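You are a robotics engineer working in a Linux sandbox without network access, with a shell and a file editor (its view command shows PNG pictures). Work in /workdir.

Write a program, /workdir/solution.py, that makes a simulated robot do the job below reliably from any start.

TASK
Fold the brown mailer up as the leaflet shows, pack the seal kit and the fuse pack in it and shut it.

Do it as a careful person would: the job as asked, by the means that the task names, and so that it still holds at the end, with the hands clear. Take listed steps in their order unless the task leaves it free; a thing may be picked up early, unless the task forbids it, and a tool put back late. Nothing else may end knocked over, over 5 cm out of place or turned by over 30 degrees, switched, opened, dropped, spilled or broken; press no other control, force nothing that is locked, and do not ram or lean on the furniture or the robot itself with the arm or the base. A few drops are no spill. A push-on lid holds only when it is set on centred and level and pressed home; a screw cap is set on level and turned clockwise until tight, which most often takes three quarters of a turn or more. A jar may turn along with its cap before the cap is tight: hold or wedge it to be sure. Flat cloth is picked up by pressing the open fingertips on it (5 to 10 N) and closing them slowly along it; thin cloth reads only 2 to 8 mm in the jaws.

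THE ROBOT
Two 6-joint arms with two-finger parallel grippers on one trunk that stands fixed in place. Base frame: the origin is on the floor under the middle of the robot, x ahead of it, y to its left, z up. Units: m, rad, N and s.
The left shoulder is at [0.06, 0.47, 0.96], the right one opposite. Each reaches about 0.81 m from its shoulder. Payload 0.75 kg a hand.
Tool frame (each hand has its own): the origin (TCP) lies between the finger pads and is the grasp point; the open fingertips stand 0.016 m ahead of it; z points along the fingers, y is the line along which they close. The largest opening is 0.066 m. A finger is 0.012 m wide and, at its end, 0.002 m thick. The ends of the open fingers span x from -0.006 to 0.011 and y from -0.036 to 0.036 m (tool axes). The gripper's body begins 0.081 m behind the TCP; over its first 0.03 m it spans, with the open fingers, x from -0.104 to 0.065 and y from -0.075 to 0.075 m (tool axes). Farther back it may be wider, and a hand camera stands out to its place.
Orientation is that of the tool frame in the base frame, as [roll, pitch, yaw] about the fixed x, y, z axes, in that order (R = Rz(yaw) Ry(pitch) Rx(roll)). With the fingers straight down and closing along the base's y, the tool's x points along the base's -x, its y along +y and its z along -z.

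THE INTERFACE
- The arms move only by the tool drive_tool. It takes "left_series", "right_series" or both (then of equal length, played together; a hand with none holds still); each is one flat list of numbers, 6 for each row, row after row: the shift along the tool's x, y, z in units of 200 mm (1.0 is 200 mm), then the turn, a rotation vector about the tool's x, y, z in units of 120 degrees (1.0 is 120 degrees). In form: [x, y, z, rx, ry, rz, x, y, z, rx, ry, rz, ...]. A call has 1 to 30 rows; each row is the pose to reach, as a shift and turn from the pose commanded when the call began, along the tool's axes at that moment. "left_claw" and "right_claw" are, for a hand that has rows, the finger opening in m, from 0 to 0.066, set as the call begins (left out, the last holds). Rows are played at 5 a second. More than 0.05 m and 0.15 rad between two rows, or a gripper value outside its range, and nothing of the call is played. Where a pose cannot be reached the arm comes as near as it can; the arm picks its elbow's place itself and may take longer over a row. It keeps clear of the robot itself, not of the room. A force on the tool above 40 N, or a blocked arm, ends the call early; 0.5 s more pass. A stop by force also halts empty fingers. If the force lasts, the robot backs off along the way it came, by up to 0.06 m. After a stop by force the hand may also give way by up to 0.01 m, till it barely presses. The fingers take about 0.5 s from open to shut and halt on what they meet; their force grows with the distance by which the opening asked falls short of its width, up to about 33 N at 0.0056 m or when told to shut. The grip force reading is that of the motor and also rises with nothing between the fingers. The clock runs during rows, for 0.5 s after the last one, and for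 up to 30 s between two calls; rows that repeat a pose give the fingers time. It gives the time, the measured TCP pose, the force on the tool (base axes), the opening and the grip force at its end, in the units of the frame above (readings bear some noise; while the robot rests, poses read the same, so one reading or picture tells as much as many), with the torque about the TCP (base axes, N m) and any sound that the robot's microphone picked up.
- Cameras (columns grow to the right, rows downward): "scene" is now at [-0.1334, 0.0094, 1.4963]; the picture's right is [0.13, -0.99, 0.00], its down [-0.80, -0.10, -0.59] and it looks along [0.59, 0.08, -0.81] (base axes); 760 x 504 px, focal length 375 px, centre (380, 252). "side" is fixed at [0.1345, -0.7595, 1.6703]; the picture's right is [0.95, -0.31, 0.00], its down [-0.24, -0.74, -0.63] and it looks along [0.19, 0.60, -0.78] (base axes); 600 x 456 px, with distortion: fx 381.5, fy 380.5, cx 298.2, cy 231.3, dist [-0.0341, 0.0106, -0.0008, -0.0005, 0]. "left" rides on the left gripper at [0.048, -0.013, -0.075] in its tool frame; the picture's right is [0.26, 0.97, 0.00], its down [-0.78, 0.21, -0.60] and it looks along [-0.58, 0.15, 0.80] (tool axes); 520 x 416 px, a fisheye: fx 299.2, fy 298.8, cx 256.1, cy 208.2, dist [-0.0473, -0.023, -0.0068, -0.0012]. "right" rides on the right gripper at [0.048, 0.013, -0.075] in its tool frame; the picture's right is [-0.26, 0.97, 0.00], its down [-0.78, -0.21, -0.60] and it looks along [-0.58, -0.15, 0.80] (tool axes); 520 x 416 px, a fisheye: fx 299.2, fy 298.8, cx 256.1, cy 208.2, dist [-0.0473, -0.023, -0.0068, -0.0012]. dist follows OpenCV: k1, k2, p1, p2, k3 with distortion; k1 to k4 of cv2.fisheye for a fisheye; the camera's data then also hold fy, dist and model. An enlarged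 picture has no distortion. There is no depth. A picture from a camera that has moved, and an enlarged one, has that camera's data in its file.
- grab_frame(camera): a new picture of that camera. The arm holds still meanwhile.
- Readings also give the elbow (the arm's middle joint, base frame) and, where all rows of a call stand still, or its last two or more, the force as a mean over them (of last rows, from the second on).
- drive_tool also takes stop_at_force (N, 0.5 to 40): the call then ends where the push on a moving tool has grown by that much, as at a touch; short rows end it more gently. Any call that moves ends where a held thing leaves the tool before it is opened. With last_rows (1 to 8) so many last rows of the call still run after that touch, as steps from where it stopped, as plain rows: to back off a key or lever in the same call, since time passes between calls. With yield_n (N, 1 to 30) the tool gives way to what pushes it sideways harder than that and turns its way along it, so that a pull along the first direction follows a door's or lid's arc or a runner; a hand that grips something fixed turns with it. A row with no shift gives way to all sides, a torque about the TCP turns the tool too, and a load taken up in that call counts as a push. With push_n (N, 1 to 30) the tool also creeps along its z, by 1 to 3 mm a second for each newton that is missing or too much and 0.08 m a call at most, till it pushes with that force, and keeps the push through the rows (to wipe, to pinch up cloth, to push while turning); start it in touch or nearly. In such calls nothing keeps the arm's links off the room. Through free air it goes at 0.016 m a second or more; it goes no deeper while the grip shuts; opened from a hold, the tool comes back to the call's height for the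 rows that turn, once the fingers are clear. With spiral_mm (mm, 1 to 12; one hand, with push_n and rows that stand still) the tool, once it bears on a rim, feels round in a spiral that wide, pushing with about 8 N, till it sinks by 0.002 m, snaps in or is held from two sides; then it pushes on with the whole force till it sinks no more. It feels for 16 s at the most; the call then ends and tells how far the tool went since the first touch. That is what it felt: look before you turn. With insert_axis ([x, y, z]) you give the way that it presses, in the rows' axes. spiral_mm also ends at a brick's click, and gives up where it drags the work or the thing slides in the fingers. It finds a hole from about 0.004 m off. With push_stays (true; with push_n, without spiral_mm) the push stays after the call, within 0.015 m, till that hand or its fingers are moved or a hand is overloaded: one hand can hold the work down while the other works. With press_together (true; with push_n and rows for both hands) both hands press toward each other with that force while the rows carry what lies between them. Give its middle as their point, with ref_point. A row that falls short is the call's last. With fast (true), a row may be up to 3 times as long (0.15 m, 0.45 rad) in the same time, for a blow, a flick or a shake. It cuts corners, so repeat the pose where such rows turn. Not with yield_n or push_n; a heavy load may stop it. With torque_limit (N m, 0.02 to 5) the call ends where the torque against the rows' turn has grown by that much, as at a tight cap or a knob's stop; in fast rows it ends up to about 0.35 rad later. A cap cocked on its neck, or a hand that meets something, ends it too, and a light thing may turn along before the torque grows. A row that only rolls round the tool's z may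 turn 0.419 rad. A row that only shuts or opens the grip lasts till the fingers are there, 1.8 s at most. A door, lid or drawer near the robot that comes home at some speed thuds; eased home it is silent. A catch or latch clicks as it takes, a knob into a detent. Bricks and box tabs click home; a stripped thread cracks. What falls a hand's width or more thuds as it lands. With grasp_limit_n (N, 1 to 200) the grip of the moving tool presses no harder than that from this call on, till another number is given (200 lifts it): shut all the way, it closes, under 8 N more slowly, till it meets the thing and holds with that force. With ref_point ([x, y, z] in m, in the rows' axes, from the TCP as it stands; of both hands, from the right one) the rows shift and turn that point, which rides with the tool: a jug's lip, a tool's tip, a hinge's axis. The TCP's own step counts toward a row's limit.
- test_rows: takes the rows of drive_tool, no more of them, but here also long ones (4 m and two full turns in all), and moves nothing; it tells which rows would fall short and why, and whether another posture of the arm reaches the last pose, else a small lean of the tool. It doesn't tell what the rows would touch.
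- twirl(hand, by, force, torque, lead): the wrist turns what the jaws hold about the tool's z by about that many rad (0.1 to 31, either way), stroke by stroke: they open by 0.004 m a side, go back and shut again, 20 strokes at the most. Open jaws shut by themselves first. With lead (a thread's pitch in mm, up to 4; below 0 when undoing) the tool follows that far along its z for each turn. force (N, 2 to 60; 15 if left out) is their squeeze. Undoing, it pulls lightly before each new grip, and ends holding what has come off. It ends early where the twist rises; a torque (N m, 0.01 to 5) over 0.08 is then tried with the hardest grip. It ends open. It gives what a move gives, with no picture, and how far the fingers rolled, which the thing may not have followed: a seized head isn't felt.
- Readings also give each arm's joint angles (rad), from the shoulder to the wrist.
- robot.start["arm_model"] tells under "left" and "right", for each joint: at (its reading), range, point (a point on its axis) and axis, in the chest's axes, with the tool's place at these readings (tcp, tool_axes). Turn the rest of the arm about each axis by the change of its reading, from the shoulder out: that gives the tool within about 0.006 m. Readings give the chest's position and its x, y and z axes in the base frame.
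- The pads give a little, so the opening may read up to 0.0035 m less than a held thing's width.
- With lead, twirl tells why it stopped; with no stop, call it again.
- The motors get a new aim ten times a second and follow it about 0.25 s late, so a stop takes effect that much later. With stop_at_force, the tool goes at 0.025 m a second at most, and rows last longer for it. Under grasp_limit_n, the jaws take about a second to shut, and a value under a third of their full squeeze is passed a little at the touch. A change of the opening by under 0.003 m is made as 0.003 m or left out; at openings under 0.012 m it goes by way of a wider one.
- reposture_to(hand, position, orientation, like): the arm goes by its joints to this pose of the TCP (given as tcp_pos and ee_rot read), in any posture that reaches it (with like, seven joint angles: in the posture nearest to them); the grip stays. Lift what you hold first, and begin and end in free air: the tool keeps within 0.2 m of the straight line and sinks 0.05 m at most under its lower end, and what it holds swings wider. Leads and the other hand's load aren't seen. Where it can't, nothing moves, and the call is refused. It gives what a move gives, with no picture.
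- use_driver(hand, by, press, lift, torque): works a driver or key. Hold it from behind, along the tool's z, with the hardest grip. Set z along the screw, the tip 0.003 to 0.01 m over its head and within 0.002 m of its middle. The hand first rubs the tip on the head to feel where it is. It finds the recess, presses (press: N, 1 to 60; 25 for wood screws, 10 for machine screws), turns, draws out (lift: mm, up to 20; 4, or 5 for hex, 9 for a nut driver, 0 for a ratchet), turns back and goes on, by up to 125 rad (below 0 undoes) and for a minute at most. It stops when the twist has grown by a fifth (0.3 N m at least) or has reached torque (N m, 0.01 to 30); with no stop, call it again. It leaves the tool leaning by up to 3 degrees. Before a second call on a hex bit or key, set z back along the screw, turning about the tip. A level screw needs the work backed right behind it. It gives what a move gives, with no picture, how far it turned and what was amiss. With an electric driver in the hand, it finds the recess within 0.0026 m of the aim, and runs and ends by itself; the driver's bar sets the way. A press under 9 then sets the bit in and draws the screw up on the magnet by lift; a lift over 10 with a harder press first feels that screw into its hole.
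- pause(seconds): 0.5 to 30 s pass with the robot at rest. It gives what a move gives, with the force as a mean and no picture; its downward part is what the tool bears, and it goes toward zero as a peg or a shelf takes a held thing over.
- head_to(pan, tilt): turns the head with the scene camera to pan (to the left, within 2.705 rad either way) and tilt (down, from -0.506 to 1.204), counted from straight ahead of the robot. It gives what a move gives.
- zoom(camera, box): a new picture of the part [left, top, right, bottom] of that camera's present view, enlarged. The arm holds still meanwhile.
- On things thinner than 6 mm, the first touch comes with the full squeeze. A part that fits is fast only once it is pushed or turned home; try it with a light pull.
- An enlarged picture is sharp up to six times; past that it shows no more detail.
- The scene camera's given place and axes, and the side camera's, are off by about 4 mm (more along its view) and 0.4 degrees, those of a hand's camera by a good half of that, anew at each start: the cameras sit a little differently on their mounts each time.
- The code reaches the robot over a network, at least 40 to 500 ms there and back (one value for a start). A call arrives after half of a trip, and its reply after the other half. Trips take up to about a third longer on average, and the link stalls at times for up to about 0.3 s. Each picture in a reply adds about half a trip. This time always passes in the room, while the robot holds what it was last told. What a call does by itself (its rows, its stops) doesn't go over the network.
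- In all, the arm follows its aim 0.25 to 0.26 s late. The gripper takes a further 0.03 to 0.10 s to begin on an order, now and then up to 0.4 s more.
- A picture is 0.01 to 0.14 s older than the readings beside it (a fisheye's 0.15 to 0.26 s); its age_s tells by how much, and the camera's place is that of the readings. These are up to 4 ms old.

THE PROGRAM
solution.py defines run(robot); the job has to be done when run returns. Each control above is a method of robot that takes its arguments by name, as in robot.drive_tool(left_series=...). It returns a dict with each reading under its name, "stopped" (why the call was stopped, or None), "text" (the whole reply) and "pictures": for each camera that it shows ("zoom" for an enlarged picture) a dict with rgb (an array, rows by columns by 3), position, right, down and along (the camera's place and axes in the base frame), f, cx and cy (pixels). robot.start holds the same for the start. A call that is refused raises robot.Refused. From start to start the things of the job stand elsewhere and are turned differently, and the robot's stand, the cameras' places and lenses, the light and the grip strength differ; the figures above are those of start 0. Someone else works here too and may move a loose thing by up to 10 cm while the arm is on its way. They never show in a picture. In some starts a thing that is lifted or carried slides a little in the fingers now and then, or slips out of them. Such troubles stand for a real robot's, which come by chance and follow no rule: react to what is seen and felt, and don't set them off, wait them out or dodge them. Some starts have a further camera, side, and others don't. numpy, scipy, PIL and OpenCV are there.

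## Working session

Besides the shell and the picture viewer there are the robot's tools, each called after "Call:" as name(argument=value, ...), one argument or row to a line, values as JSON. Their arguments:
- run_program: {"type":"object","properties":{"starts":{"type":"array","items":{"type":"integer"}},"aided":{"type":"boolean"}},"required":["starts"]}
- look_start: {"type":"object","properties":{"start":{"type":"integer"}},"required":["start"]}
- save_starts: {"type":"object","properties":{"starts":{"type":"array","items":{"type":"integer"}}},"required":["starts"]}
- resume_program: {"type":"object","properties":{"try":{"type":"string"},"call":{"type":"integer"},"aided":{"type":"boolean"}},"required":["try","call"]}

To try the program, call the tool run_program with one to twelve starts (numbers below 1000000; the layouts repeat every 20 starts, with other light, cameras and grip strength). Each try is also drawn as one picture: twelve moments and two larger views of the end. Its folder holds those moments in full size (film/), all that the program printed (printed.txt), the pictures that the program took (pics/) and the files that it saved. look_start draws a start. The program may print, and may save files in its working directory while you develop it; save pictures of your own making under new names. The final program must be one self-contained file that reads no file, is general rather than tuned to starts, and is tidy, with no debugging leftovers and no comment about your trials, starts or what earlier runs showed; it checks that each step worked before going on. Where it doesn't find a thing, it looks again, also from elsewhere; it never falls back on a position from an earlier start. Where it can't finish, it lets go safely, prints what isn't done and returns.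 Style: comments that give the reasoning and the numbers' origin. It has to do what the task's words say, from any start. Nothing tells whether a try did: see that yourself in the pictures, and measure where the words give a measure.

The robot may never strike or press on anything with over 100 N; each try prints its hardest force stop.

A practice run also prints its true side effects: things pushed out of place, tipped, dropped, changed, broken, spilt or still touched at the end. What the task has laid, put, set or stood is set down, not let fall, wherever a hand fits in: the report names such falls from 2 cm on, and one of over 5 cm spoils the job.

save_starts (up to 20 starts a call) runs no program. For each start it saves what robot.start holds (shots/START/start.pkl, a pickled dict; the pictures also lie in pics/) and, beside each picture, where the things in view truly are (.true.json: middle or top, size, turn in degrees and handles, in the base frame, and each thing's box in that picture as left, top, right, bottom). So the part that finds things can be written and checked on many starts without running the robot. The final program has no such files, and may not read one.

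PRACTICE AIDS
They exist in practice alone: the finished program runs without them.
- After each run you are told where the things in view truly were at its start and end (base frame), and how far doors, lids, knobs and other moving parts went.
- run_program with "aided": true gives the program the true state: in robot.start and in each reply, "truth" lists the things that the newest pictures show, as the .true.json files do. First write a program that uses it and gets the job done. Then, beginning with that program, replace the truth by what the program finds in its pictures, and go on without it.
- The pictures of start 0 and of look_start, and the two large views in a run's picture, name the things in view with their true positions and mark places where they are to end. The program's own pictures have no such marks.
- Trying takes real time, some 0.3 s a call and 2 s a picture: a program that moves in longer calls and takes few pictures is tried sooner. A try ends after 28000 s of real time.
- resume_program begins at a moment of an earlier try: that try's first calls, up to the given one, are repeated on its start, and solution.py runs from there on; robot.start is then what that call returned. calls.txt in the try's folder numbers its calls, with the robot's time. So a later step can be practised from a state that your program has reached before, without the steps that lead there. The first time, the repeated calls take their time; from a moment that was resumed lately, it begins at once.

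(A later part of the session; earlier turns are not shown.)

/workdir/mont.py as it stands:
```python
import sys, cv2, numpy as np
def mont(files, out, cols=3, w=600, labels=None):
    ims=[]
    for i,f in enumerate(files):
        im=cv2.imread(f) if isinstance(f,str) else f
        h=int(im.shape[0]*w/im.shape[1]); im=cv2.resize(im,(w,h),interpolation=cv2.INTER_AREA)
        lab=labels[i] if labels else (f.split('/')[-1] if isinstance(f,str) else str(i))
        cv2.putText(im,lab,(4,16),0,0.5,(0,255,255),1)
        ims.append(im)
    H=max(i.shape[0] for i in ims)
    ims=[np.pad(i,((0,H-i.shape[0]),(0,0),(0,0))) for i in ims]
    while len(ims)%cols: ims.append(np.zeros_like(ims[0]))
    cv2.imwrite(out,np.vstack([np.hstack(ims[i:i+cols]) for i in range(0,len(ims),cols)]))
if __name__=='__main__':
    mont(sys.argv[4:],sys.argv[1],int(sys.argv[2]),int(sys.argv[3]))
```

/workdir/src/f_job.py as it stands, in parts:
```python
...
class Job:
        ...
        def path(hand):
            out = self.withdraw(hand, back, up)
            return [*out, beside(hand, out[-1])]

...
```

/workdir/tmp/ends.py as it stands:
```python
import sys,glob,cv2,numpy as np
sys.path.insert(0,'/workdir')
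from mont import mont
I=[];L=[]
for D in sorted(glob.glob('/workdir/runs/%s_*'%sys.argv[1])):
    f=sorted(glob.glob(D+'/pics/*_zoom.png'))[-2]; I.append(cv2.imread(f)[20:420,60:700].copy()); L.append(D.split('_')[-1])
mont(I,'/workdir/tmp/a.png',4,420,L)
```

Call:
run_program(
  starts=[72,73,74,75,76,77,78,79,80,81,82,83],
)

```text
start 72: the program ran to its end; ended at 841 s after 334 calls; force stops 0; side effects: none; picture: runs/094_start72/film.png
truly, at the start (base frame, m): brown mailer middle [0.288, 0.045, 0.741], turned -71.0 degrees; seal kit middle [0.411, 0.334, 0.749], turned -50.0 degrees; brown mailer inside top [0.292, 0.047, 0.743], turned -71.0 degrees; fuse pack middle [0.569, -0.243, 0.749], turned -163.0 degrees; brown mailer left lid wing middle [0.422, 0.209, 0.741], turned to 0.0 degrees (shut 90.0, open 0.0); brown mailer left back ear middle [0.333, 0.189, 0.741], turned to 0.0 degrees (shut 90.0, open 0.0); brown mailer lid middle [0.458, 0.104, 0.741], turned to -0.0 degrees (shut 90.0, open 0.0); brown mailer left wall top middle [0.234, 0.201, 0.741], turned to 0.0 degrees (shut 90.0, open 0.0); brown mailer left outer wall middle [0.246, 0.168, 0.741], turned to -0.0 degrees (shut 90.0, open 0.0); brown mailer back wall middle [0.374, 0.075, 0.741], turned to -0.0 degrees (shut 90.0, open 0.0); brown mailer left inner wall middle [0.223, 0.233, 0.741], turned to 0.0 degrees (shut 90.0, open 0.0); brown mailer tuck flap middle [0.538, 0.133, 0.741], turned to -0.0 degrees (shut 90.0, open 0.0); brown mailer left front ear middle [0.164, 0.13, 0.741], turned to -0.0 degrees (shut 90.0, open 0.0); brown mailer right lid wing middle [0.495, 0.0, 0.741], turned to 0.0 degrees (shut 90.0, open 0.0); brown mailer right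 back ear middle [0.413, -0.04, 0.741], turned to 0.0 degrees (shut 90.0, open 0.0); brown mailer front wall middle [0.203, 0.015, 0.741], turned to 0.0 degrees (shut 90.0, open 0.0)
truly, at the end (base frame, m): brown mailer middle [0.41, 0.0, 0.741], turned -87.0 degrees; seal kit middle [0.407, 0.001, 0.752], turned -87.0 degrees; brown mailer inside top [0.414, 0.001, 0.743], turned -87.0 degrees; fuse pack middle [0.408, -0.002, 0.771], turned -86.0 degrees; bolt holder middle [0.25, 0.895, 0.751], turned -90.0 degrees
truly, parts that move: brown mailer left lid wing turns from 90 (shut) to 0 (open) degrees: 0 at the start, 0 to 93.7 on the way, 89 at the end; brown mailer left back ear turns from 90 (shut) to 0 (open) degrees: 0 at the start, -29.4 to 125.1 on the way, 89.5 at the end; brown mailer lid turns from 90 (shut) to 0 (open) degrees: -0 at the start, -47.6 to 91.1 on the way, 91.1 at the end; brown mailer left wall top turns from 90 (shut) to 0 (open) degrees: 0 at the start, 0 to 99 on the way, 81.2 at the end; brown mailer left outer wall turns from 90 (shut) to 0 (open) degrees: -0 at the start, -0 to 97.6 on the way, 89.6 at the end; brown mailer back wall turns from 90 (shut) to 0 (open) degrees: -0 at the start, -0 to 117.1 on the way, 91.2 at the end; brown mailer left inner wall turns from 90 (shut) to 0 (open) degrees: 0 at the start, -0.1 to 107.1 on the way, 98.1 at the end; brown mailer tuck flap turns from 90 (shut) to 0 (open) degrees: -0 at the start, -0 to 123.7 on the way, 88.5 at the end
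The mailer is folded, packed and shut.

start 73: the program ran to its end; ended at 973 s after 383 calls; force stops 0; side effects: none; picture: runs/094_start73/film.png
truly, at the start (base frame, m): brown mailer middle [0.322, -0.071, 0.741], turned -114.0 degrees; seal kit middle [0.513, 0.271, 0.749], turned 22.0 degrees; brown mailer inside top [0.326, -0.072, 0.743], turned -114.0 degrees; fuse pack middle [0.477, -0.379, 0.749], turned 128.0 degrees; brown mailer left outer wall middle [0.375, 0.049, 0.741], turned to -0.0 degrees (shut 90.0, open 0.0); brown mailer left front ear middle [0.289, 0.076, 0.741], turned to -0.0 degrees (shut 90.0, open 0.0); brown mailer left wall top middle [0.389, 0.08, 0.741], turned to 0.0 degrees (shut 90.0, open 0.0); brown mailer left inner wall middle [0.402, 0.112, 0.741], turned to 0.0 degrees (shut 90.0, open 0.0); brown mailer right lid wing middle [0.443, -0.244, 0.741], turned to 0.0 degrees (shut 90.0, open 0.0); brown mailer right back ear middle [0.355, -0.217, 0.741], turned to 0.0 degrees (shut 90.0, open 0.0); brown mailer left back ear middle [0.453, 0.005, 0.741], turned to 0.0 degrees (shut 90.0, open 0.0); brown mailer front wall middle [0.24, -0.034, 0.741], turned to 0.0 degrees (shut 90.0, open 0.0); brown mailer lid middle [0.487, -0.143, 0.741], turned to -0.0 degrees (shut 90.0, open 0.0); brown mailer back wall middle [0.405, -0.107, 0.741], turned to -0.0 degrees (shut 90.0, open 0.0); brown mailer right outer wall middle [0.27, -0.19, 0.741], turned to -0.0 degrees (shut 90.0, open 0.0); brown mailer right wall top middle [0.256, -0.221, 0.741], turned to 0.0 degrees (shut 90.0, open 0.0)
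truly, at the end (base frame, m): brown mailer middle [0.408, 0.001, 0.741], turned -86.0 degrees; seal kit middle [0.408, 0.001, 0.752], turned 94.0 degrees; brown mailer inside top [0.412, 0.001, 0.743], turned -86.0 degrees; fuse pack middle [0.407, -0.001, 0.771], turned 94.0 degrees; bolt holder middle [0.3, 0.895, 0.751], turned -90.0 degrees
truly, parts that move: brown mailer left outer wall turns from 90 (shut) to 0 (open) degrees: -0 at the start, -0 to 99.3 on the way, 89.6 at the end; brown mailer left front ear turns from 90 (shut) to 0 (open) degrees: -0 at the start, -24.6 to 139.3 on the way, 89.5 at the end; brown mailer left wall top turns from 90 (shut) to 0 (open) degrees: 0 at the start, 0 to 98.9 on the way, 80.1 at the end; brown mailer left inner wall turns from 90 (shut) to 0 (open) degrees: 0 at the start, 0 to 110.2 on the way, 99.1 at the end; brown mailer right lid wing turns from 90 (shut) to 0 (open) degrees: 0 at the start, 0 to 90.9 on the way, 89 at the end; brown mailer right back ear turns from 90 (shut) to 0 (open) degrees: 0 at the start, -29.2 to 153 on the way, 89.5 at the end; brown mailer left back ear turns from 90 (shut) to 0 (open) degrees: 0 at the start, -29.4 to 123.3 on the way, 89.5 at the end; brown mailer front wall turns from 90 (shut) to 0 (open) degrees: 0 at the start, 0 to 147.4 on the way, 89.2 at the end
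Trouble: the seal kit has been moved
Trouble: stopped in row 12 (left hand): the held thing left the tool; the commanded pose is now the measured one
The mailer is folded, packed and shut.

start 74: the program ran to its end; ended at 796 s after 361 calls; force stops 0; side effects: none; picture: runs/094_start74/film.png
truly, at the start (base frame, m): brown mailer middle [0.329, 0.047, 0.741], turned -98.0 degrees; seal kit middle [0.545, 0.277, 0.749], turned 99.0 degrees; brown mailer inside top [0.333, 0.047, 0.743], turned -98.0 degrees; fuse pack middle [0.546, -0.152, 0.749], turned -3.0 degrees; brown mailer right wall top middle [0.307, -0.116, 0.741], turned to 0.0 degrees (shut 90.0, open 0.0); brown mailer right outer wall middle [0.312, -0.081, 0.741], turned to -0.0 degrees (shut 90.0, open 0.0); brown mailer right inner wall middle [0.302, -0.15, 0.741], turned to 0.0 degrees (shut 90.0, open 0.0); brown mailer right back ear middle [0.401, -0.085, 0.741], turned to 0.0 degrees (shut 90.0, open 0.0); brown mailer right front ear middle [0.224, -0.06, 0.741], turned to -0.0 degrees (shut 90.0, open 0.0); brown mailer right lid wing middle [0.493, -0.087, 0.741], turned to 0.0 degrees (shut 90.0, open 0.0); brown mailer back wall middle [0.419, 0.035, 0.741], turned to -0.0 degrees (shut 90.0, open 0.0); brown mailer front wall middle [0.24, 0.06, 0.741], turned to 0.0 degrees (shut 90.0, open 0.0); brown mailer left inner wall middle [0.357, 0.245, 0.741], turned to 0.0 degrees (shut 90.0, open 0.0); brown mailer lid middle [0.507, 0.023, 0.741], turned to -0.0 degrees (shut 90.0, open 0.0); brown mailer left wall top middle [0.352, 0.211, 0.741], turned to 0.0 degrees (shut 90.0, open 0.0); brown mailer left outer wall middle [0.347, 0.176, 0.741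], turned to -0.0 degrees (shut 90.0, open 0.0)
truly, at the end (base frame, m): brown mailer middle [0.412, 0.004, 0.741], turned -86.0 degrees; seal kit middle [0.412, 0.003, 0.752], turned 94.0 degrees; brown mailer inside top [0.416, 0.005, 0.743], turned -86.0 degrees; fuse pack middle [0.412, 0.003, 0.771], turned -86.0 degrees
truly, parts that move: brown mailer right wall top turns from 90 (shut) to 0 (open) degrees: 0 at the start, 0 to 99.3 on the way, 79.7 at the end; brown mailer right outer wall turns from 90 (shut) to 0 (open) degrees: -0 at the start, -0 to 90.5 on the way, 89.6 at the end; brown mailer right inner wall turns from 90 (shut) to 0 (open) degrees: 0 at the start, 0 to 110.4 on the way, 99.5 at the end; brown mailer right back ear turns from 90 (shut) to 0 (open) degrees: 0 at the start, -26 to 153.9 on the way, 89.5 at the end; brown mailer right front ear turns from 90 (shut) to 0 (open) degrees: -0 at the start, -23.8 to 172 on the way, 89.6 at the end; brown mailer right lid wing turns from 90 (shut) to 0 (open) degrees: 0 at the start, -1 to 93.7 on the way, 89 at the end; brown mailer back wall turns from 90 (shut) to 0 (open) degrees: -0 at the start, -0 to 117.4 on the way, 91.2 at the end; brown mailer front wall turns from 90 (shut) to 0 (open) degrees: 0 at the start, 0 to 147.3 on the way, 89.1 at the end
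Trouble: the fuse pack has been moved
The mailer is folded, packed and shut.

start 75: the program ran to its end; ended at 810 s after 356 calls; force stops 0; side effects: none; picture: runs/094_start75/film.png
truly, at the start (base frame, m): brown mailer middle [0.281, 0.03, 0.741], turned -123.0 degrees; seal kit middle [0.475, 0.332, 0.749], turned 13.0 degrees; brown mailer inside top [0.284, 0.028, 0.743], turned -123.0 degrees; fuse pack middle [0.377, -0.275, 0.749], turned 151.0 degrees; brown mailer right back ear middle [0.29, -0.12, 0.741], turned to 0.0 degrees (shut 90.0, open 0.0); brown mailer right lid wing middle [0.373, -0.16, 0.741], turned to 0.0 degrees (shut 90.0, open 0.0); brown mailer back wall middle [0.357, -0.019, 0.741], turned to -0.0 degrees (shut 90.0, open 0.0); brown mailer lid middle [0.432, -0.067, 0.741], turned to -0.0 degrees (shut 90.0, open 0.0); brown mailer right outer wall middle [0.211, -0.079, 0.741], turned to -0.0 degrees (shut 90.0, open 0.0); brown mailer right wall top middle [0.192, -0.108, 0.741], turned to 0.0 degrees (shut 90.0, open 0.0); brown mailer right inner wall middle [0.173, -0.137, 0.741], turned to 0.0 degrees (shut 90.0, open 0.0); brown mailer tuck flap middle [0.503, -0.113, 0.741], turned to -0.0 degrees (shut 90.0, open 0.0); brown mailer left front ear middle [0.272, 0.18, 0.741], turned to -0.0 degrees (shut 90.0, open 0.0); brown mailer left outer wall middle [0.351, 0.139, 0.741], turned to -0.0 degrees (shut 90.0, open 0.0); brown mailer right front ear middle [0.14, -0.023, 0.741], turned to -0.0 degrees (shut 90.0, open 0.0); brown mailer left wall top middle [0.37, 0.169, 0.741], turned to 0.0 degrees (shut 90.0, open 0.0)
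truly, at the end (base frame, m): brown mailer middle [0.411, 0.003, 0.741], turned -86.0 degrees; seal kit middle [0.41, 0.005, 0.752], turned 94.0 degrees; brown mailer inside top [0.415, 0.003, 0.743], turned -86.0 degrees; fuse pack middle [0.41, -0.001, 0.771], turned 94.0 degrees
truly, parts that move: brown mailer right back ear turns from 90 (shut) to 0 (open) degrees: 0 at the start, -28.7 to 153.6 on the way, 89.5 at the end; brown mailer right lid wing turns from 90 (shut) to 0 (open) degrees: 0 at the start, 0 to 92.1 on the way, 89 at the end; brown mailer back wall turns from 90 (shut) to 0 (open) degrees: -0 at the start, -0 to 117.5 on the way, 91.2 at the end; brown mailer lid turns from 90 (shut) to 0 (open) degrees: -0 at the start, -44.4 to 90.1 on the way, 90.1 at the end; brown mailer right outer wall turns from 90 (shut) to 0 (open) degrees: -0 at the start, -0 to 90.5 on the way, 89.6 at the end; brown mailer right wall top turns from 90 (shut) to 0 (open) degrees: 0 at the start, 0 to 99.2 on the way, 80.3 at the end; brown mailer right inner wall turns from 90 (shut) to 0 (open) degrees: 0 at the start, -0.1 to 111.6 on the way, 99 at the end; brown mailer tuck flap turns from 90 (shut) to 0 (open) degrees: -0 at the start, -0 to 123.6 on the way, 89.6 at the end
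Trouble: the seal kit has been moved
The mailer is folded, packed and shut.

start 76: the program ran to its end; ended at 763 s after 335 calls; force stops 0; side effects: none; picture: runs/094_start76/film.png
truly, at the start (base frame, m): brown mailer middle [0.274, 0.038, 0.741], turned -92.0 degrees; seal kit middle [0.419, 0.271, 0.749], turned -175.0 degrees; brown mailer inside top [0.278, 0.038, 0.743], turned -92.0 degrees; fuse pack middle [0.56, -0.213, 0.749], turned 98.0 degrees; brown mailer left back ear middle [0.368, 0.155, 0.741], turned to 0.0 degrees (shut 90.0, open 0.0); brown mailer left lid wing middle [0.458, 0.141, 0.741], turned to 0.0 degrees (shut 90.0, open 0.0); brown mailer left wall top middle [0.28, 0.202, 0.741], turned to 0.0 degrees (shut 90.0, open 0.0); brown mailer left outer wall middle [0.279, 0.168, 0.741], turned to -0.0 degrees (shut 90.0, open 0.0); brown mailer left inner wall middle [0.282, 0.237, 0.741], turned to 0.0 degrees (shut 90.0, open 0.0); brown mailer back wall middle [0.364, 0.034, 0.741], turned to -0.0 degrees (shut 90.0, open 0.0); brown mailer lid middle [0.453, 0.031, 0.741], turned to -0.0 degrees (shut 90.0, open 0.0); brown mailer left front ear middle [0.19, 0.162, 0.741], turned to -0.0 degrees (shut 90.0, open 0.0); brown mailer tuck flap middle [0.538, 0.027, 0.741], turned to -0.0 degrees (shut 90.0, open 0.0); brown mailer front wall middle [0.184, 0.041, 0.741], turned to 0.0 degrees (shut 90.0, open 0.0); brown mailer right back ear middle [0.358, -0.087, 0.741], turned to 0.0 degrees (shut 90.0, open 0.0); brown mailer right lid wing middle [0.449, -0.08, 0.741], turned to 0.0 degrees (shut 90.0, open 0.0)
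truly, at the end (base frame, m): brown mailer middle [0.411, -0.001, 0.741], turned -86.0 degrees; seal kit middle [0.41, 0.001, 0.752], turned -86.0 degrees; brown mailer inside top [0.415, 0.0, 0.743], turned -86.0 degrees; fuse pack middle [0.412, -0.002, 0.771], turned 94.0 degrees
truly, parts that move: brown mailer left back ear turns from 90 (shut) to 0 (open) degrees: 0 at the start, -27.6 to 127 on the way, 89.5 at the end; brown mailer left lid wing turns from 90 (shut) to 0 (open) degrees: 0 at the start, 0 to 92.1 on the way, 89 at the end; brown mailer left wall top turns from 90 (shut) to 0 (open) degrees: 0 at the start, 0 to 99.2 on the way, 81.4 at the end; brown mailer left outer wall turns from 90 (shut) to 0 (open) degrees: -0 at the start, -0 to 99.7 on the way, 89.6 at the end; brown mailer left inner wall turns from 90 (shut) to 0 (open) degrees: 0 at the start, 0 to 110.4 on the way, 97.9 at the end; brown mailer back wall turns from 90 (shut) to 0 (open) degrees: -0 at the start, -0 to 117.6 on the way, 91.2 at the end; brown mailer lid turns from 90 (shut) to 0 (open) degrees: -0 at the start, -36.6 to 91.1 on the way, 91.1 at the end; brown mailer left front ear turns from 90 (shut) to 0 (open) degrees: -0 at the start, -23.3 to 140.4 on the way, 89.5 at the end
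The mailer is folded, packed and shut.

start 77: the program ran to its end; ended at 782 s after 340 calls; force stops 1, the hardest at 40 N; side effects: none; picture: runs/094_start77/film.png
truly, at the start (base frame, m): brown mailer middle [0.266, -0.059, 0.741], turned -89.0 degrees; seal kit middle [0.507, 0.209, 0.749], turned -45.0 degrees; brown mailer inside top [0.27, -0.059, 0.743], turned -89.0 degrees; fuse pack middle [0.466, -0.397, 0.749], turned -132.0 degrees; brown mailer left back ear middle [0.352, 0.064, 0.741], turned to 0.0 degrees (shut 90.0, open 0.0); brown mailer left outer wall middle [0.263, 0.071, 0.741], turned to -0.0 degrees (shut 90.0, open 0.0); brown mailer left lid wing middle [0.443, 0.056, 0.741], turned to 0.0 degrees (shut 90.0, open 0.0); brown mailer left wall top middle [0.262, 0.106, 0.741], turned to 0.0 degrees (shut 90.0, open 0.0); brown mailer left inner wall middle [0.261, 0.14, 0.741], turned to 0.0 degrees (shut 90.0, open 0.0); brown mailer back wall middle [0.357, -0.057, 0.741], turned to -0.0 degrees (shut 90.0, open 0.0); brown mailer right inner wall middle [0.271, -0.258, 0.741], turned to 0.0 degrees (shut 90.0, open 0.0); brown mailer right back ear middle [0.358, -0.178, 0.741], turned to 0.0 degrees (shut 90.0, open 0.0); brown mailer right lid wing middle [0.449, -0.165, 0.741], turned to 0.0 degrees (shut 90.0, open 0.0); brown mailer right wall top middle [0.27, -0.224, 0.741], turned to 0.0 degrees (shut 90.0, open 0.0); brown mailer lid middle [0.446, -0.054, 0.741], turned to -0.0 degrees (shut 90.0, open 0.0); brown mailer left front ear middle [0.174, 0.06, 0.741], turned to -0.0 degrees (shut 90.0, open 0.0)
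truly, at the end (base frame, m): brown mailer middle [0.41, -0.001, 0.741], turned -86.0 degrees; seal kit middle [0.408, 0.001, 0.752], turned -86.0 degrees; brown mailer inside top [0.414, -0.001, 0.743], turned -86.0 degrees; fuse pack middle [0.409, -0.003, 0.771], turned -86.0 degrees; bolt holder middle [0.25, 0.895, 0.751], turned -90.0 degrees
truly, parts that move: brown mailer left back ear turns from 90 (shut) to 0 (open) degrees: 0 at the start, -27.8 to 125.6 on the way, 89.5 at the end; brown mailer left outer wall turns from 90 (shut) to 0 (open) degrees: -0 at the start, -0 to 96.3 on the way, 89.6 at the end; brown mailer left lid wing turns from 90 (shut) to 0 (open) degrees: 0 at the start, 0 to 92.8 on the way, 89 at the end; brown mailer left wall top turns from 90 (shut) to 0 (open) degrees: 0 at the start, 0 to 98.9 on the way, 80.8 at the end; brown mailer left inner wall turns from 90 (shut) to 0 (open) degrees: 0 at the start, -0.1 to 109.4 on the way, 98.5 at the end; brown mailer back wall turns from 90 (shut) to 0 (open) degrees: -0 at the start, -0 to 117.1 on the way, 91.2 at the end; brown mailer right inner wall turns from 90 (shut) to 0 (open) degrees: 0 at the start, 0 to 110.2 on the way, 99.1 at the end; brown mailer right back ear turns from 90 (shut) to 0 (open) degrees: 0 at the start, -26 to 155.2 on the way, 89.5 at the end
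Trouble: stopped in row 10 (left hand): the force on the tool passed its limit at 40 N (the readings are from after the stop); the commanded pose is now the measured one
The mailer is folded, packed and shut.

start 78: the program ran to its end; ended at 858 s after 334 calls; force stops 0; side effects: none; picture: runs/094_start78/film.png
truly, at the start (base frame, m): brown mailer middle [0.326, 0.144, 0.741], turned -99.0 degrees; seal kit middle [0.476, 0.375, 0.749], turned 82.0 degrees; brown mailer inside top [0.33, 0.143, 0.743], turned -99.0 degrees; fuse pack middle [0.485, -0.337, 0.749], turned 172.0 degrees; brown mailer left outer wall middle [0.346, 0.272, 0.741], turned to -0.0 degrees (shut 90.0, open 0.0); brown mailer left wall top middle [0.351, 0.307, 0.741], turned to 0.0 degrees (shut 90.0, open 0.0); brown mailer left inner wall middle [0.356, 0.341, 0.741], turned to 0.0 degrees (shut 90.0, open 0.0); brown mailer left front ear middle [0.257, 0.277, 0.741], turned to -0.0 degrees (shut 90.0, open 0.0); brown mailer left back ear middle [0.433, 0.25, 0.741], turned to 0.0 degrees (shut 90.0, open 0.0); brown mailer right inner wall middle [0.296, -0.053, 0.741], turned to 0.0 degrees (shut 90.0, open 0.0); brown mailer right wall top middle [0.301, -0.019, 0.741], turned to 0.0 degrees (shut 90.0, open 0.0); brown mailer front wall middle [0.237, 0.158, 0.741], turned to 0.0 degrees (shut 90.0, open 0.0); brown mailer back wall middle [0.416, 0.13, 0.741], turned to -0.0 degrees (shut 90.0, open 0.0); brown mailer right outer wall middle [0.307, 0.015, 0.741], turned to -0.0 degrees (shut 90.0, open 0.0); brown mailer right back ear middle [0.396, 0.011, 0.741], turned to 0.0 degrees (shut 90.0, open 0.0); brown mailer left lid wing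 middle [0.521, 0.226, 0.741], turned to 0.0 degrees (shut 90.0, open 0.0)
truly, at the end (base frame, m): brown mailer middle [0.408, 0.001, 0.741], turned -86.0 degrees; seal kit middle [0.409, 0.005, 0.752], turned 94.0 degrees; brown mailer inside top [0.412, 0.001, 0.743], turned -86.0 degrees; fuse pack middle [0.407, -0.002, 0.771], turned 94.0 degrees
truly, parts that move: brown mailer left outer wall turns from 90 (shut) to 0 (open) degrees: -0 at the start, -0.3 to 98 on the way, 89.6 at the end; brown mailer left wall top turns from 90 (shut) to 0 (open) degrees: 0 at the start, -0.1 to 98.4 on the way, 80.9 at the end; brown mailer left inner wall turns from 90 (shut) to 0 (open) degrees: 0 at the start, -0.2 to 109.9 on the way, 98.4 at the end; brown mailer left front ear turns from 90 (shut) to 0 (open) degrees: -0 at the start, -24.3 to 136.1 on the way, 89.5 at the end; brown mailer left back ear turns from 90 (shut) to 0 (open) degrees: 0 at the start, -28.6 to 126.7 on the way, 89.5 at the end; brown mailer right inner wall turns from 90 (shut) to 0 (open) degrees: 0 at the start, -0.1 to 110.8 on the way, 98.9 at the end; brown mailer right wall top turns from 90 (shut) to 0 (open) degrees: 0 at the start, -0.4 to 99.2 on the way, 80.4 at the end; brown mailer front wall turns from 90 (shut) to 0 (open) degrees: 0 at the start, 0 to 147.4 on the way, 89.2 at the end
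The mailer is folded, packed and shut.

start 79: the program ran to its end; ended at 744 s after 334 calls; force stops 0; side effects: none; picture: runs/094_start79/film.png
truly, at the start (base frame, m): brown mailer middle [0.33, -0.055, 0.741], turned -110.0 degrees; seal kit middle [0.551, 0.283, 0.749], turned -20.0 degrees; brown mailer inside top [0.333, -0.057, 0.743], turned -110.0 degrees; fuse pack middle [0.49, -0.304, 0.749], turned 56.0 degrees; brown mailer right back ear middle [0.372, -0.2, 0.741], turned to 0.0 degrees (shut 90.0, open 0.0); brown mailer right outer wall middle [0.285, -0.178, 0.741], turned to -0.0 degrees (shut 90.0, open 0.0); brown mailer right lid wing middle [0.462, -0.22, 0.741], turned to 0.0 degrees (shut 90.0, open 0.0); brown mailer back wall middle [0.415, -0.086, 0.741], turned to -0.0 degrees (shut 90.0, open 0.0); brown mailer right wall top middle [0.274, -0.21, 0.741], turned to 0.0 degrees (shut 90.0, open 0.0); brown mailer right inner wall middle [0.262, -0.243, 0.741], turned to 0.0 degrees (shut 90.0, open 0.0); brown mailer lid middle [0.498, -0.116, 0.741], turned to -0.0 degrees (shut 90.0, open 0.0); bolt holder middle [0.3, 0.895, 0.751], turned -90.0 degrees; brown mailer right front ear middle [0.205, -0.139, 0.741], turned to -0.0 degrees (shut 90.0, open 0.0); brown mailer front wall middle [0.245, -0.025, 0.741], turned to 0.0 degrees (shut 90.0, open 0.0); brown mailer tuck flap middle [0.579, -0.145, 0.741], turned to -0.0 degrees (shut 90.0, open 0.0); brown mailer left back ear middle [0.454, 0.028, 0.741], turned to 0.0 degrees (shut 90.0, open 0.0)
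truly, at the end (base frame, m): brown mailer middle [0.414, -0.003, 0.741], turned -88.0 degrees; seal kit middle [0.413, -0.003, 0.752], turned -88.0 degrees; brown mailer inside top [0.418, -0.003, 0.743], turned -88.0 degrees; fuse pack middle [0.412, -0.007, 0.771], turned 92.0 degrees; bolt holder middle [0.3, 0.895, 0.751], turned -90.0 degrees
truly, parts that move: brown mailer right back ear turns from 90 (shut) to 0 (open) degrees: 0 at the start, -28.5 to 154.4 on the way, 89.5 at the end; brown mailer right outer wall turns from 90 (shut) to 0 (open) degrees: -0 at the start, -0 to 90.4 on the way, 89.6 at the end; brown mailer right lid wing turns from 90 (shut) to 0 (open) degrees: 0 at the start, 0 to 93.2 on the way, 89 at the end; brown mailer back wall turns from 90 (shut) to 0 (open) degrees: -0 at the start, -0 to 117.2 on the way, 91.2 at the end; brown mailer right wall top turns from 90 (shut) to 0 (open) degrees: 0 at the start, -0.1 to 99.2 on the way, 80.9 at the end; brown mailer right inner wall turns from 90 (shut) to 0 (open) degrees: 0 at the start, -0.1 to 110.7 on the way, 98.4 at the end; brown mailer lid turns from 90 (shut) to 0 (open) degrees: -0 at the start, -46.7 to 89.7 on the way, 89.7 at the end; brown mailer right front ear turns from 90 (shut) to 0 (open) degrees: -0 at the start, -24.8 to 172 on the way, 89.5 at the end
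The mailer is folded, packed and shut.

start 80: the program ran to its end; ended at 838 s after 353 calls; force stops 0; side effects: none; picture: runs/094_start80/film.png
truly, at the start (base frame, m): brown mailer middle [0.342, 0.127, 0.741], turned -82.0 degrees; seal kit middle [0.592, 0.402, 0.749], turned -153.0 degrees; brown mailer inside top [0.346, 0.128, 0.743], turned -82.0 degrees; fuse pack middle [0.615, -0.2, 0.749], turned 79.0 degrees; brown mailer left outer wall middle [0.323, 0.256, 0.741], turned to -0.0 degrees (shut 90.0, open 0.0); brown mailer left wall top middle [0.318, 0.291, 0.741], turned to 0.0 degrees (shut 90.0, open 0.0); brown mailer left back ear middle [0.413, 0.26, 0.741], turned to 0.0 degrees (shut 90.0, open 0.0); brown mailer right front ear middle [0.272, -0.005, 0.741], turned to -0.0 degrees (shut 90.0, open 0.0); brown mailer left inner wall middle [0.313, 0.324, 0.741], turned to 0.0 degrees (shut 90.0, open 0.0); brown mailer right wall top middle [0.366, -0.036, 0.741], turned to 0.0 degrees (shut 90.0, open 0.0); brown mailer left front ear middle [0.236, 0.234, 0.741], turned to -0.0 degrees (shut 90.0, open 0.0); brown mailer right inner wall middle [0.371, -0.07, 0.741], turned to 0.0 degrees (shut 90.0, open 0.0); brown mailer right outer wall middle [0.361, -0.001, 0.741], turned to -0.0 degrees (shut 90.0, open 0.0); brown mailer back wall middle [0.432, 0.141, 0.741], turned to -0.0 degrees (shut 90.0, open 0.0); brown mailer front wall middle [0.253, 0.114, 0.741], turned to 0.0 degrees (shut 90.0, open 0.0); brown mailer left lid wing middle [0.504, 0.263, 0.741], turned to 0.0 degrees (shut 90.0, open 0.0)
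truly, at the end (base frame, m): brown mailer middle [0.418, 0.004, 0.741], turned -89.0 degrees; seal kit middle [0.416, 0.006, 0.752], turned -89.0 degrees; brown mailer inside top [0.422, 0.004, 0.743], turned -89.0 degrees; fuse pack middle [0.417, 0.001, 0.771], turned 90.0 degrees
truly, parts that move: brown mailer left outer wall turns from 90 (shut) to 0 (open) degrees: -0 at the start, -0 to 96.1 on the way, 89.6 at the end; brown mailer left wall top turns from 90 (shut) to 0 (open) degrees: 0 at the start, 0 to 98.6 on the way, 80.4 at the end; brown mailer left back ear turns from 90 (shut) to 0 (open) degrees: 0 at the start, -29.2 to 123.1 on the way, 89.5 at the end; brown mailer right front ear turns from 90 (shut) to 0 (open) degrees: -0 at the start, -25.5 to 172 on the way, 89.7 at the end; brown mailer left inner wall turns from 90 (shut) to 0 (open) degrees: 0 at the start, 0 to 110.6 on the way, 98.8 at the end; brown mailer right wall top turns from 90 (shut) to 0 (open) degrees: 0 at the start, -0.1 to 99.3 on the way, 80.1 at the end; brown mailer left front ear turns from 90 (shut) to 0 (open) degrees: -0 at the start, -24 to 138.2 on the way, 89.5 at the end; brown mailer right inner wall turns from 90 (shut) to 0 (open) degrees: 0 at the start, 0 to 111.3 on the way, 99.2 at the end
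Trouble: the seal kit has been moved
The mailer is folded, packed and shut.

start 81: the program ran to its end; ended at 825 s after 334 calls; force stops 0; side effects: none; picture: runs/094_start81/film.png
truly, at the start (base frame, m): brown mailer middle [0.298, -0.002, 0.741], turned -114.0 degrees; seal kit middle [0.359, 0.281, 0.749], turned -19.0 degrees; brown mailer inside top [0.301, -0.004, 0.743], turned -114.0 degrees; fuse pack middle [0.522, -0.251, 0.749], turned -89.0 degrees; brown mailer left inner wall middle [0.379, 0.18, 0.741], turned to 0.0 degrees (shut 90.0, open 0.0); brown mailer left wall top middle [0.365, 0.148, 0.741], turned to 0.0 degrees (shut 90.0, open 0.0); brown mailer left outer wall middle [0.351, 0.116, 0.741], turned to -0.0 degrees (shut 90.0, open 0.0); brown mailer left front ear middle [0.266, 0.145, 0.741], turned to -0.0 degrees (shut 90.0, open 0.0); brown mailer right lid wing middle [0.417, -0.176, 0.741], turned to 0.0 degrees (shut 90.0, open 0.0); brown mailer right back ear middle [0.33, -0.149, 0.741], turned to 0.0 degrees (shut 90.0, open 0.0); brown mailer left back ear middle [0.429, 0.072, 0.741], turned to 0.0 degrees (shut 90.0, open 0.0); brown mailer right outer wall middle [0.245, -0.121, 0.741], turned to -0.0 degrees (shut 90.0, open 0.0); brown mailer right wall top middle [0.231, -0.153, 0.741], turned to 0.0 degrees (shut 90.0, open 0.0); brown mailer right inner wall middle [0.217, -0.184, 0.741], turned to 0.0 degrees (shut 90.0, open 0.0); brown mailer lid middle [0.462, -0.075, 0.741], turned to -0.0 degrees (shut 90.0, open 0.0); brown mailer back wall middle [0.381, -0.039, 0.741], turned to -0.0 degrees (shut 90.0, open 0.0)
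truly, at the end (base frame, m): brown mailer middle [0.406, -0.001, 0.741], turned -87.0 degrees; seal kit middle [0.405, 0.002, 0.752], turned -87.0 degrees; brown mailer inside top [0.41, 0.0, 0.743], turned -87.0 degrees; fuse pack middle [0.405, -0.004, 0.771], turned -87.0 degrees
truly, parts that move: brown mailer left inner wall turns from 90 (shut) to 0 (open) degrees: 0 at the start, 0 to 111.1 on the way, 98.5 at the end; brown mailer left wall top turns from 90 (shut) to 0 (open) degrees: 0 at the start, 0 to 99.5 on the way, 80.8 at the end; brown mailer left outer wall turns from 90 (shut) to 0 (open) degrees: -0 at the start, -0 to 99.8 on the way, 89.6 at the end; brown mailer left front ear turns from 90 (shut) to 0 (open) degrees: -0 at the start, -24.9 to 139.2 on the way, 89.5 at the end; brown mailer right lid wing turns from 90 (shut) to 0 (open) degrees: 0 at the start, 0 to 93.1 on the way, 89 at the end; brown mailer right back ear turns from 90 (shut) to 0 (open) degrees: 0 at the start, -29 to 151.9 on the way, 89.5 at the end; brown mailer left back ear turns from 90 (shut) to 0 (open) degrees: 0 at the start, -29.1 to 128.6 on the way, 89.5 at the end; brown mailer right outer wall turns from 90 (shut) to 0 (open) degrees: -0 at the start, -0 to 90.4 on the way, 89.6 at the end
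The mailer is folded, packed and shut.

start 82: the program ran to its end; ended at 765 s after 320 calls; force stops 0; side effects: none; picture: runs/094_start82/film.png
truly, at the start (base frame, m): brown mailer middle [0.313, 0.0, 0.741], turned -109.0 degrees; seal kit middle [0.562, 0.228, 0.749], turned -3.0 degrees; brown mailer inside top [0.317, -0.001, 0.743], turned -109.0 degrees; fuse pack middle [0.493, -0.415, 0.749], turned 44.0 degrees; brown mailer right back ear middle [0.359, -0.144, 0.741], turned to 0.0 degrees (shut 90.0, open 0.0); brown mailer right lid wing middle [0.449, -0.162, 0.741], turned to 0.0 degrees (shut 90.0, open 0.0); brown mailer left outer wall middle [0.355, 0.123, 0.741], turned to -0.0 degrees (shut 90.0, open 0.0); brown mailer left wall top middle [0.366, 0.156, 0.741], turned to 0.0 degrees (shut 90.0, open 0.0); brown mailer left front ear middle [0.267, 0.143, 0.741], turned to -0.0 degrees (shut 90.0, open 0.0); brown mailer right wall top middle [0.261, -0.156, 0.741], turned to 0.0 degrees (shut 90.0, open 0.0); brown mailer right outer wall middle [0.272, -0.123, 0.741], turned to -0.0 degrees (shut 90.0, open 0.0); brown mailer right inner wall middle [0.25, -0.189, 0.741], turned to 0.0 degrees (shut 90.0, open 0.0); brown mailer left inner wall middle [0.377, 0.189, 0.741], turned to 0.0 degrees (shut 90.0, open 0.0); brown mailer left back ear middle [0.436, 0.086, 0.741], turned to 0.0 degrees (shut 90.0, open 0.0); brown mailer back wall middle [0.399, -0.029, 0.741], turned to -0.0 degrees (shut 90.0, open 0.0); brown mailer front wall middle [0.228, 0.029, 0.741], turned to 0.0 degrees (shut 90.0, open 0.0)
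truly, at the end (base frame, m): brown mailer middle [0.41, -0.004, 0.741], turned -87.0 degrees; seal kit middle [0.41, -0.003, 0.752], turned 93.0 degrees; brown mailer inside top [0.414, -0.004, 0.743], turned -87.0 degrees; fuse pack middle [0.41, -0.003, 0.771], turned 93.0 degrees; bolt holder middle [0.25, 0.845, 0.751], turned -90.0 degrees
truly, parts that move: brown mailer right back ear turns from 90 (shut) to 0 (open) degrees: 0 at the start, -28.7 to 153.1 on the way, 89.5 at the end; brown mailer right lid wing turns from 90 (shut) to 0 (open) degrees: 0 at the start, 0 to 91.9 on the way, 89 at the end; brown mailer left outer wall turns from 90 (shut) to 0 (open) degrees: -0 at the start, -0 to 98.4 on the way, 89.6 at the end; brown mailer left wall top turns from 90 (shut) to 0 (open) degrees: 0 at the start, 0 to 99.2 on the way, 80.6 at the end; brown mailer left front ear turns from 90 (shut) to 0 (open) degrees: -0 at the start, -24.6 to 139.8 on the way, 89.5 at the end; brown mailer right wall top turns from 90 (shut) to 0 (open) degrees: 0 at the start, -1.3 to 98.9 on the way, 80.4 at the end; brown mailer right outer wall turns from 90 (shut) to 0 (open) degrees: -0 at the start, -0 to 90.5 on the way, 89.6 at the end; brown mailer right inner wall turns from 90 (shut) to 0 (open) degrees: 0 at the start, 0 to 110.5 on the way, 98.8 at the end
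The mailer is folded, packed and shut.

start 83: the program ran to its end; ended at 752 s after 342 calls; force stops 0; side effects: none; picture: runs/094_start83/film.png
truly, at the start (base frame, m): brown mailer middle [0.366, 0.125, 0.741], turned -60.0 degrees; seal kit middle [0.358, 0.451, 0.749], turned 67.0 degrees; brown mailer inside top [0.369, 0.127, 0.743], turned -60.0 degrees; fuse pack middle [0.369, -0.286, 0.749], turned -44.0 degrees; brown mailer right front ear middle [0.348, -0.024, 0.741], turned to -0.0 degrees (shut 90.0, open 0.0); brown mailer right outer wall middle [0.43, 0.012, 0.741], turned to -0.0 degrees (shut 90.0, open 0.0); brown mailer right wall top middle [0.447, -0.018, 0.741], turned to 0.0 degrees (shut 90.0, open 0.0); brown mailer right inner wall middle [0.464, -0.048, 0.741], turned to 0.0 degrees (shut 90.0, open 0.0); brown mailer front wall middle [0.287, 0.081, 0.741], turned to 0.0 degrees (shut 90.0, open 0.0); brown mailer right back ear middle [0.503, 0.064, 0.741], turned to 0.0 degrees (shut 90.0, open 0.0); brown mailer back wall middle [0.445, 0.17, 0.741], turned to -0.0 degrees (shut 90.0, open 0.0); brown mailer left outer wall middle [0.302, 0.238, 0.741], turned to -0.0 degrees (shut 90.0, open 0.0); brown mailer left back ear middle [0.384, 0.275, 0.741], turned to 0.0 degrees (shut 90.0, open 0.0); brown mailer left wall top middle [0.285, 0.269, 0.741], turned to 0.0 degrees (shut 90.0, open 0.0); brown mailer left front ear middle [0.229, 0.187, 0.741], turned to -0.0 degrees (shut 90.0, open 0.0); brown mailer left inner wall middle [0.268, 0.299, 0.741], turned to 0.0 degrees (shut 90.0, open 0.0)
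truly, at the end (base frame, m): brown mailer middle [0.418, -0.005, 0.741], turned -88.0 degrees; seal kit middle [0.416, -0.002, 0.752], turned 91.0 degrees; brown mailer inside top [0.422, -0.005, 0.743], turned -88.0 degrees; fuse pack middle [0.416, -0.006, 0.771], turned -88.0 degrees
truly, parts that move: brown mailer right front ear turns from 90 (shut) to 0 (open) degrees: -0 at the start, -25.5 to 172 on the way, 89.6 at the end; brown mailer right outer wall turns from 90 (shut) to 0 (open) degrees: -0 at the start, -0 to 90.4 on the way, 89.6 at the end; brown mailer right wall top turns from 90 (shut) to 0 (open) degrees: 0 at the start, -0.1 to 99.1 on the way, 81 at the end; brown mailer right inner wall turns from 90 (shut) to 0 (open) degrees: 0 at the start, 0 to 110.9 on the way, 98.2 at the end; brown mailer front wall turns from 90 (shut) to 0 (open) degrees: 0 at the start, 0 to 147.5 on the way, 89.2 at the end; brown mailer right back ear turns from 90 (shut) to 0 (open) degrees: 0 at the start, -29.3 to 154.9 on the way, 89.5 at the end; brown mailer back wall turns from 90 (shut) to 0 (open) degrees: -0 at the start, -0 to 116.6 on the way, 91.2 at the end; brown mailer left outer wall turns from 90 (shut) to 0 (open) degrees: -0 at the start, -0 to 97.5 on the way, 89.6 at the end
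Trouble: the fuse pack has been moved
The mailer is folded, packed and shut.
```

```bash
cd /workdir && cp solution.py bak/solution_094.py && cp -r src bak/src_094; python tmp/ends.py 094
for s in 73 77; do echo == $s; awk '{print $1,$2,$4,$5,$6,$7,$8}' runs/094_start$s/calls.txt | grep -n -B22 -m3 reposture | tail -24 | cut -d- -f2- | tr '\n' ';' | sed 's/drive_tool/d/g; s/  */ /g'; echo; done; ls runs/094_start77/film
```

```text
== 73
-;291 746.4 d ;292 746.8 zoom ;293 749.0 zoom ;294 750.3 zoom ;295 750.9 zoom ;296 754.7 d ;297 755.1 zoom ;298 758.7 d ;299 759.1 zoom ;300 762.0 d ;301 765.9 d ;302 767.2 d ;303 768.7 d ;304 771.0 d ;305 772.9 d ;306 775.1 d ;307 776.4 d ;308 777.7 d ;309 780.1 d ;310 781.6 d ;311 784.4 d ;312 787.5 d ;313:313 788.7 reposture_to ;
== 77
-;247 577.8 d ;248 580.5 d ;249 580.6 zoom ;250 584.8 d ;251 584.9 zoom ;252 587.0 zoom ;253 587.7 zoom ;254 588.1 zoom ;255 591.7 d ;256 591.8 zoom ;257 595.4 d ;258 596.5 d ;259 597.5 d ;260 599.6 d ;261 601.3 d ;262 603.2 d ;263 604.3 d ;264 605.3 d ;265 607.4 d ;266 608.7 d ;267 611.2 d ;268 613.7 d ;269:269 614.6 reposture_to ;
00_0s.png
01_27s.png
02_50s.png
03_93s.png
04_121s.png
05_181s.png
06_242s.png
07_349s.png
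08_432s.png
09_595s.png
10_698s.png
11_782s.png
```

View /workdir/tmp/a.png

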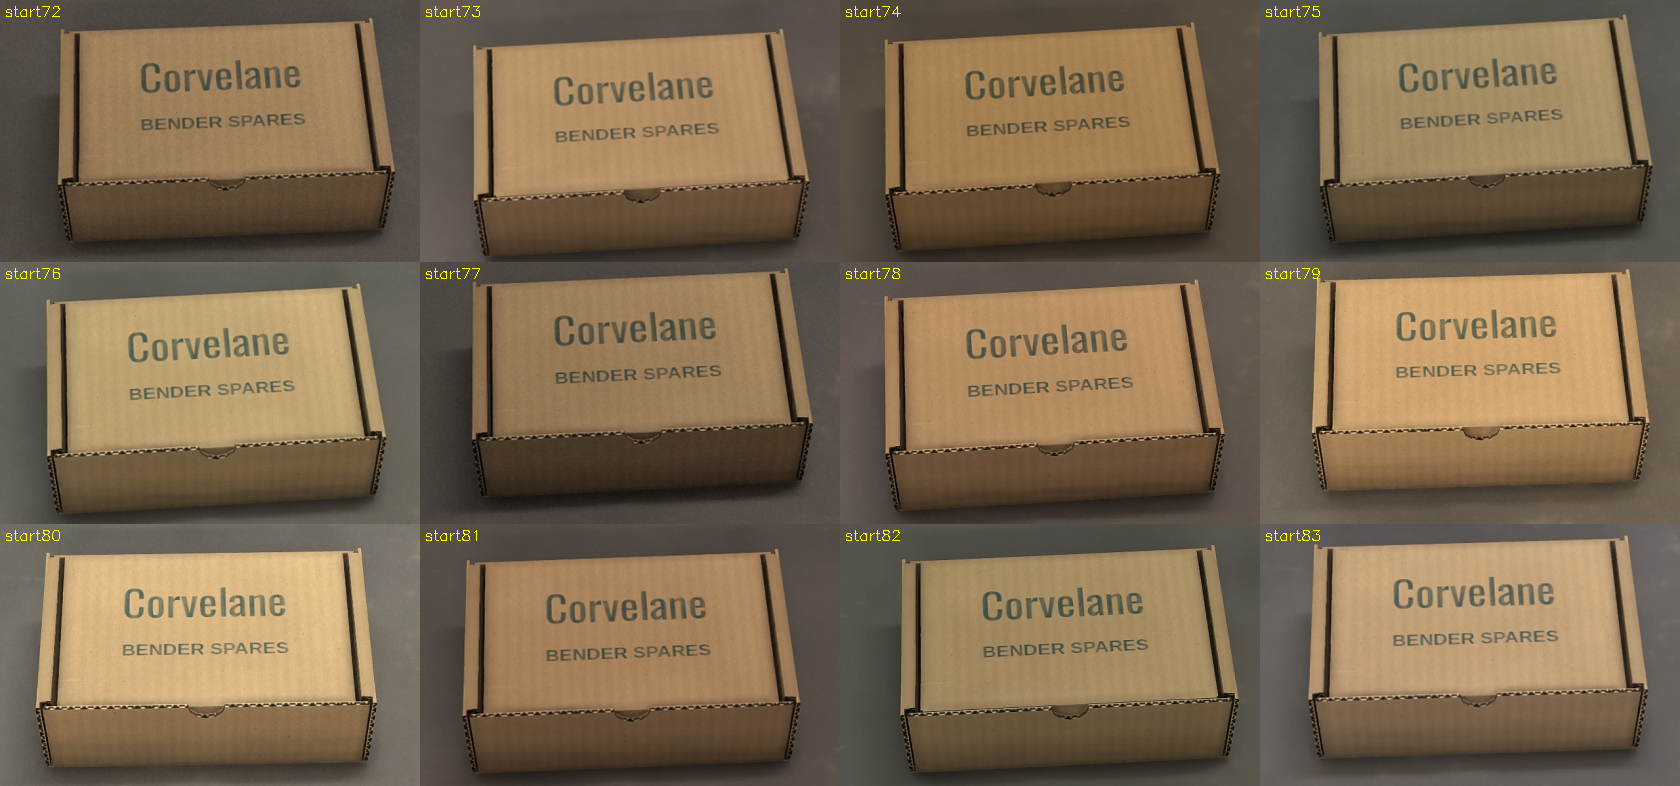

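View /workdir/runs/094_start77/film.png

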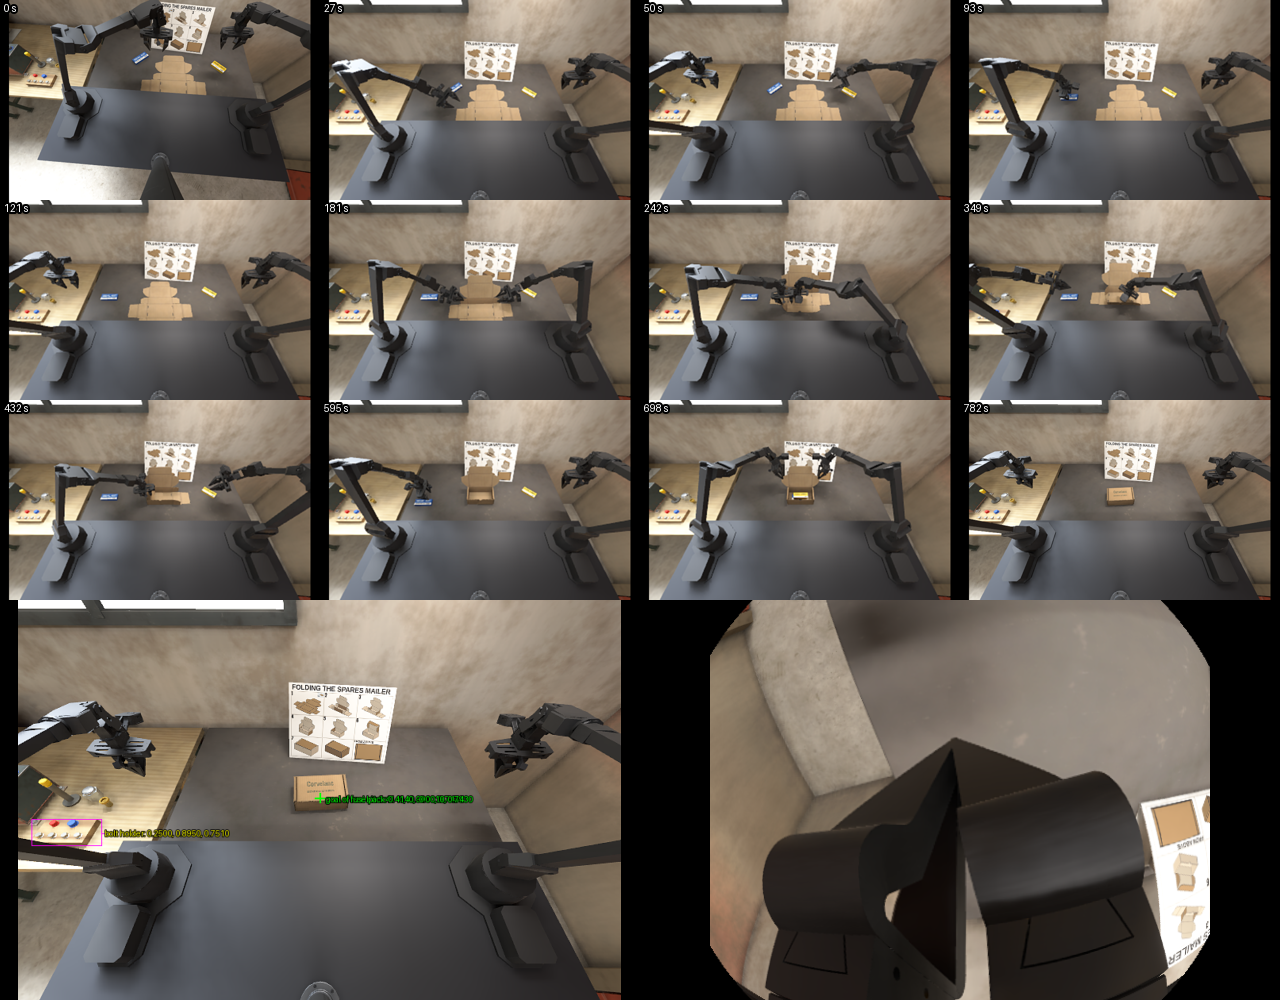

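```bash
cd /workdir && cat > tmp/inc.py <<'EOF'
import sys,glob,cv2
sys.path.insert(0,'/workdir')
from mont import mont
I=[];L=[]
for s,want in((77,(253,256,'film/09_595s.png',273)),(73,(294,299,317,318))):
    D='runs/094_start%d/'%s; z=[int(l.split()[0]) for l in open(D+'calls.txt') if 'zoom' in l]; P=sorted(glob.glob(D+'pics/*_zoom.png'))
    for w in want:
        I.append(cv2.resize(cv2.imread(D+w if isinstance(w,str) else P[z.index(w)-len(z)]),(760,504))); L.append('%d %s'%(s,w))
mont(I,'tmp/a.png',4,440,L)
EOF
python tmp/inc.py
```

```text
(no output)
```

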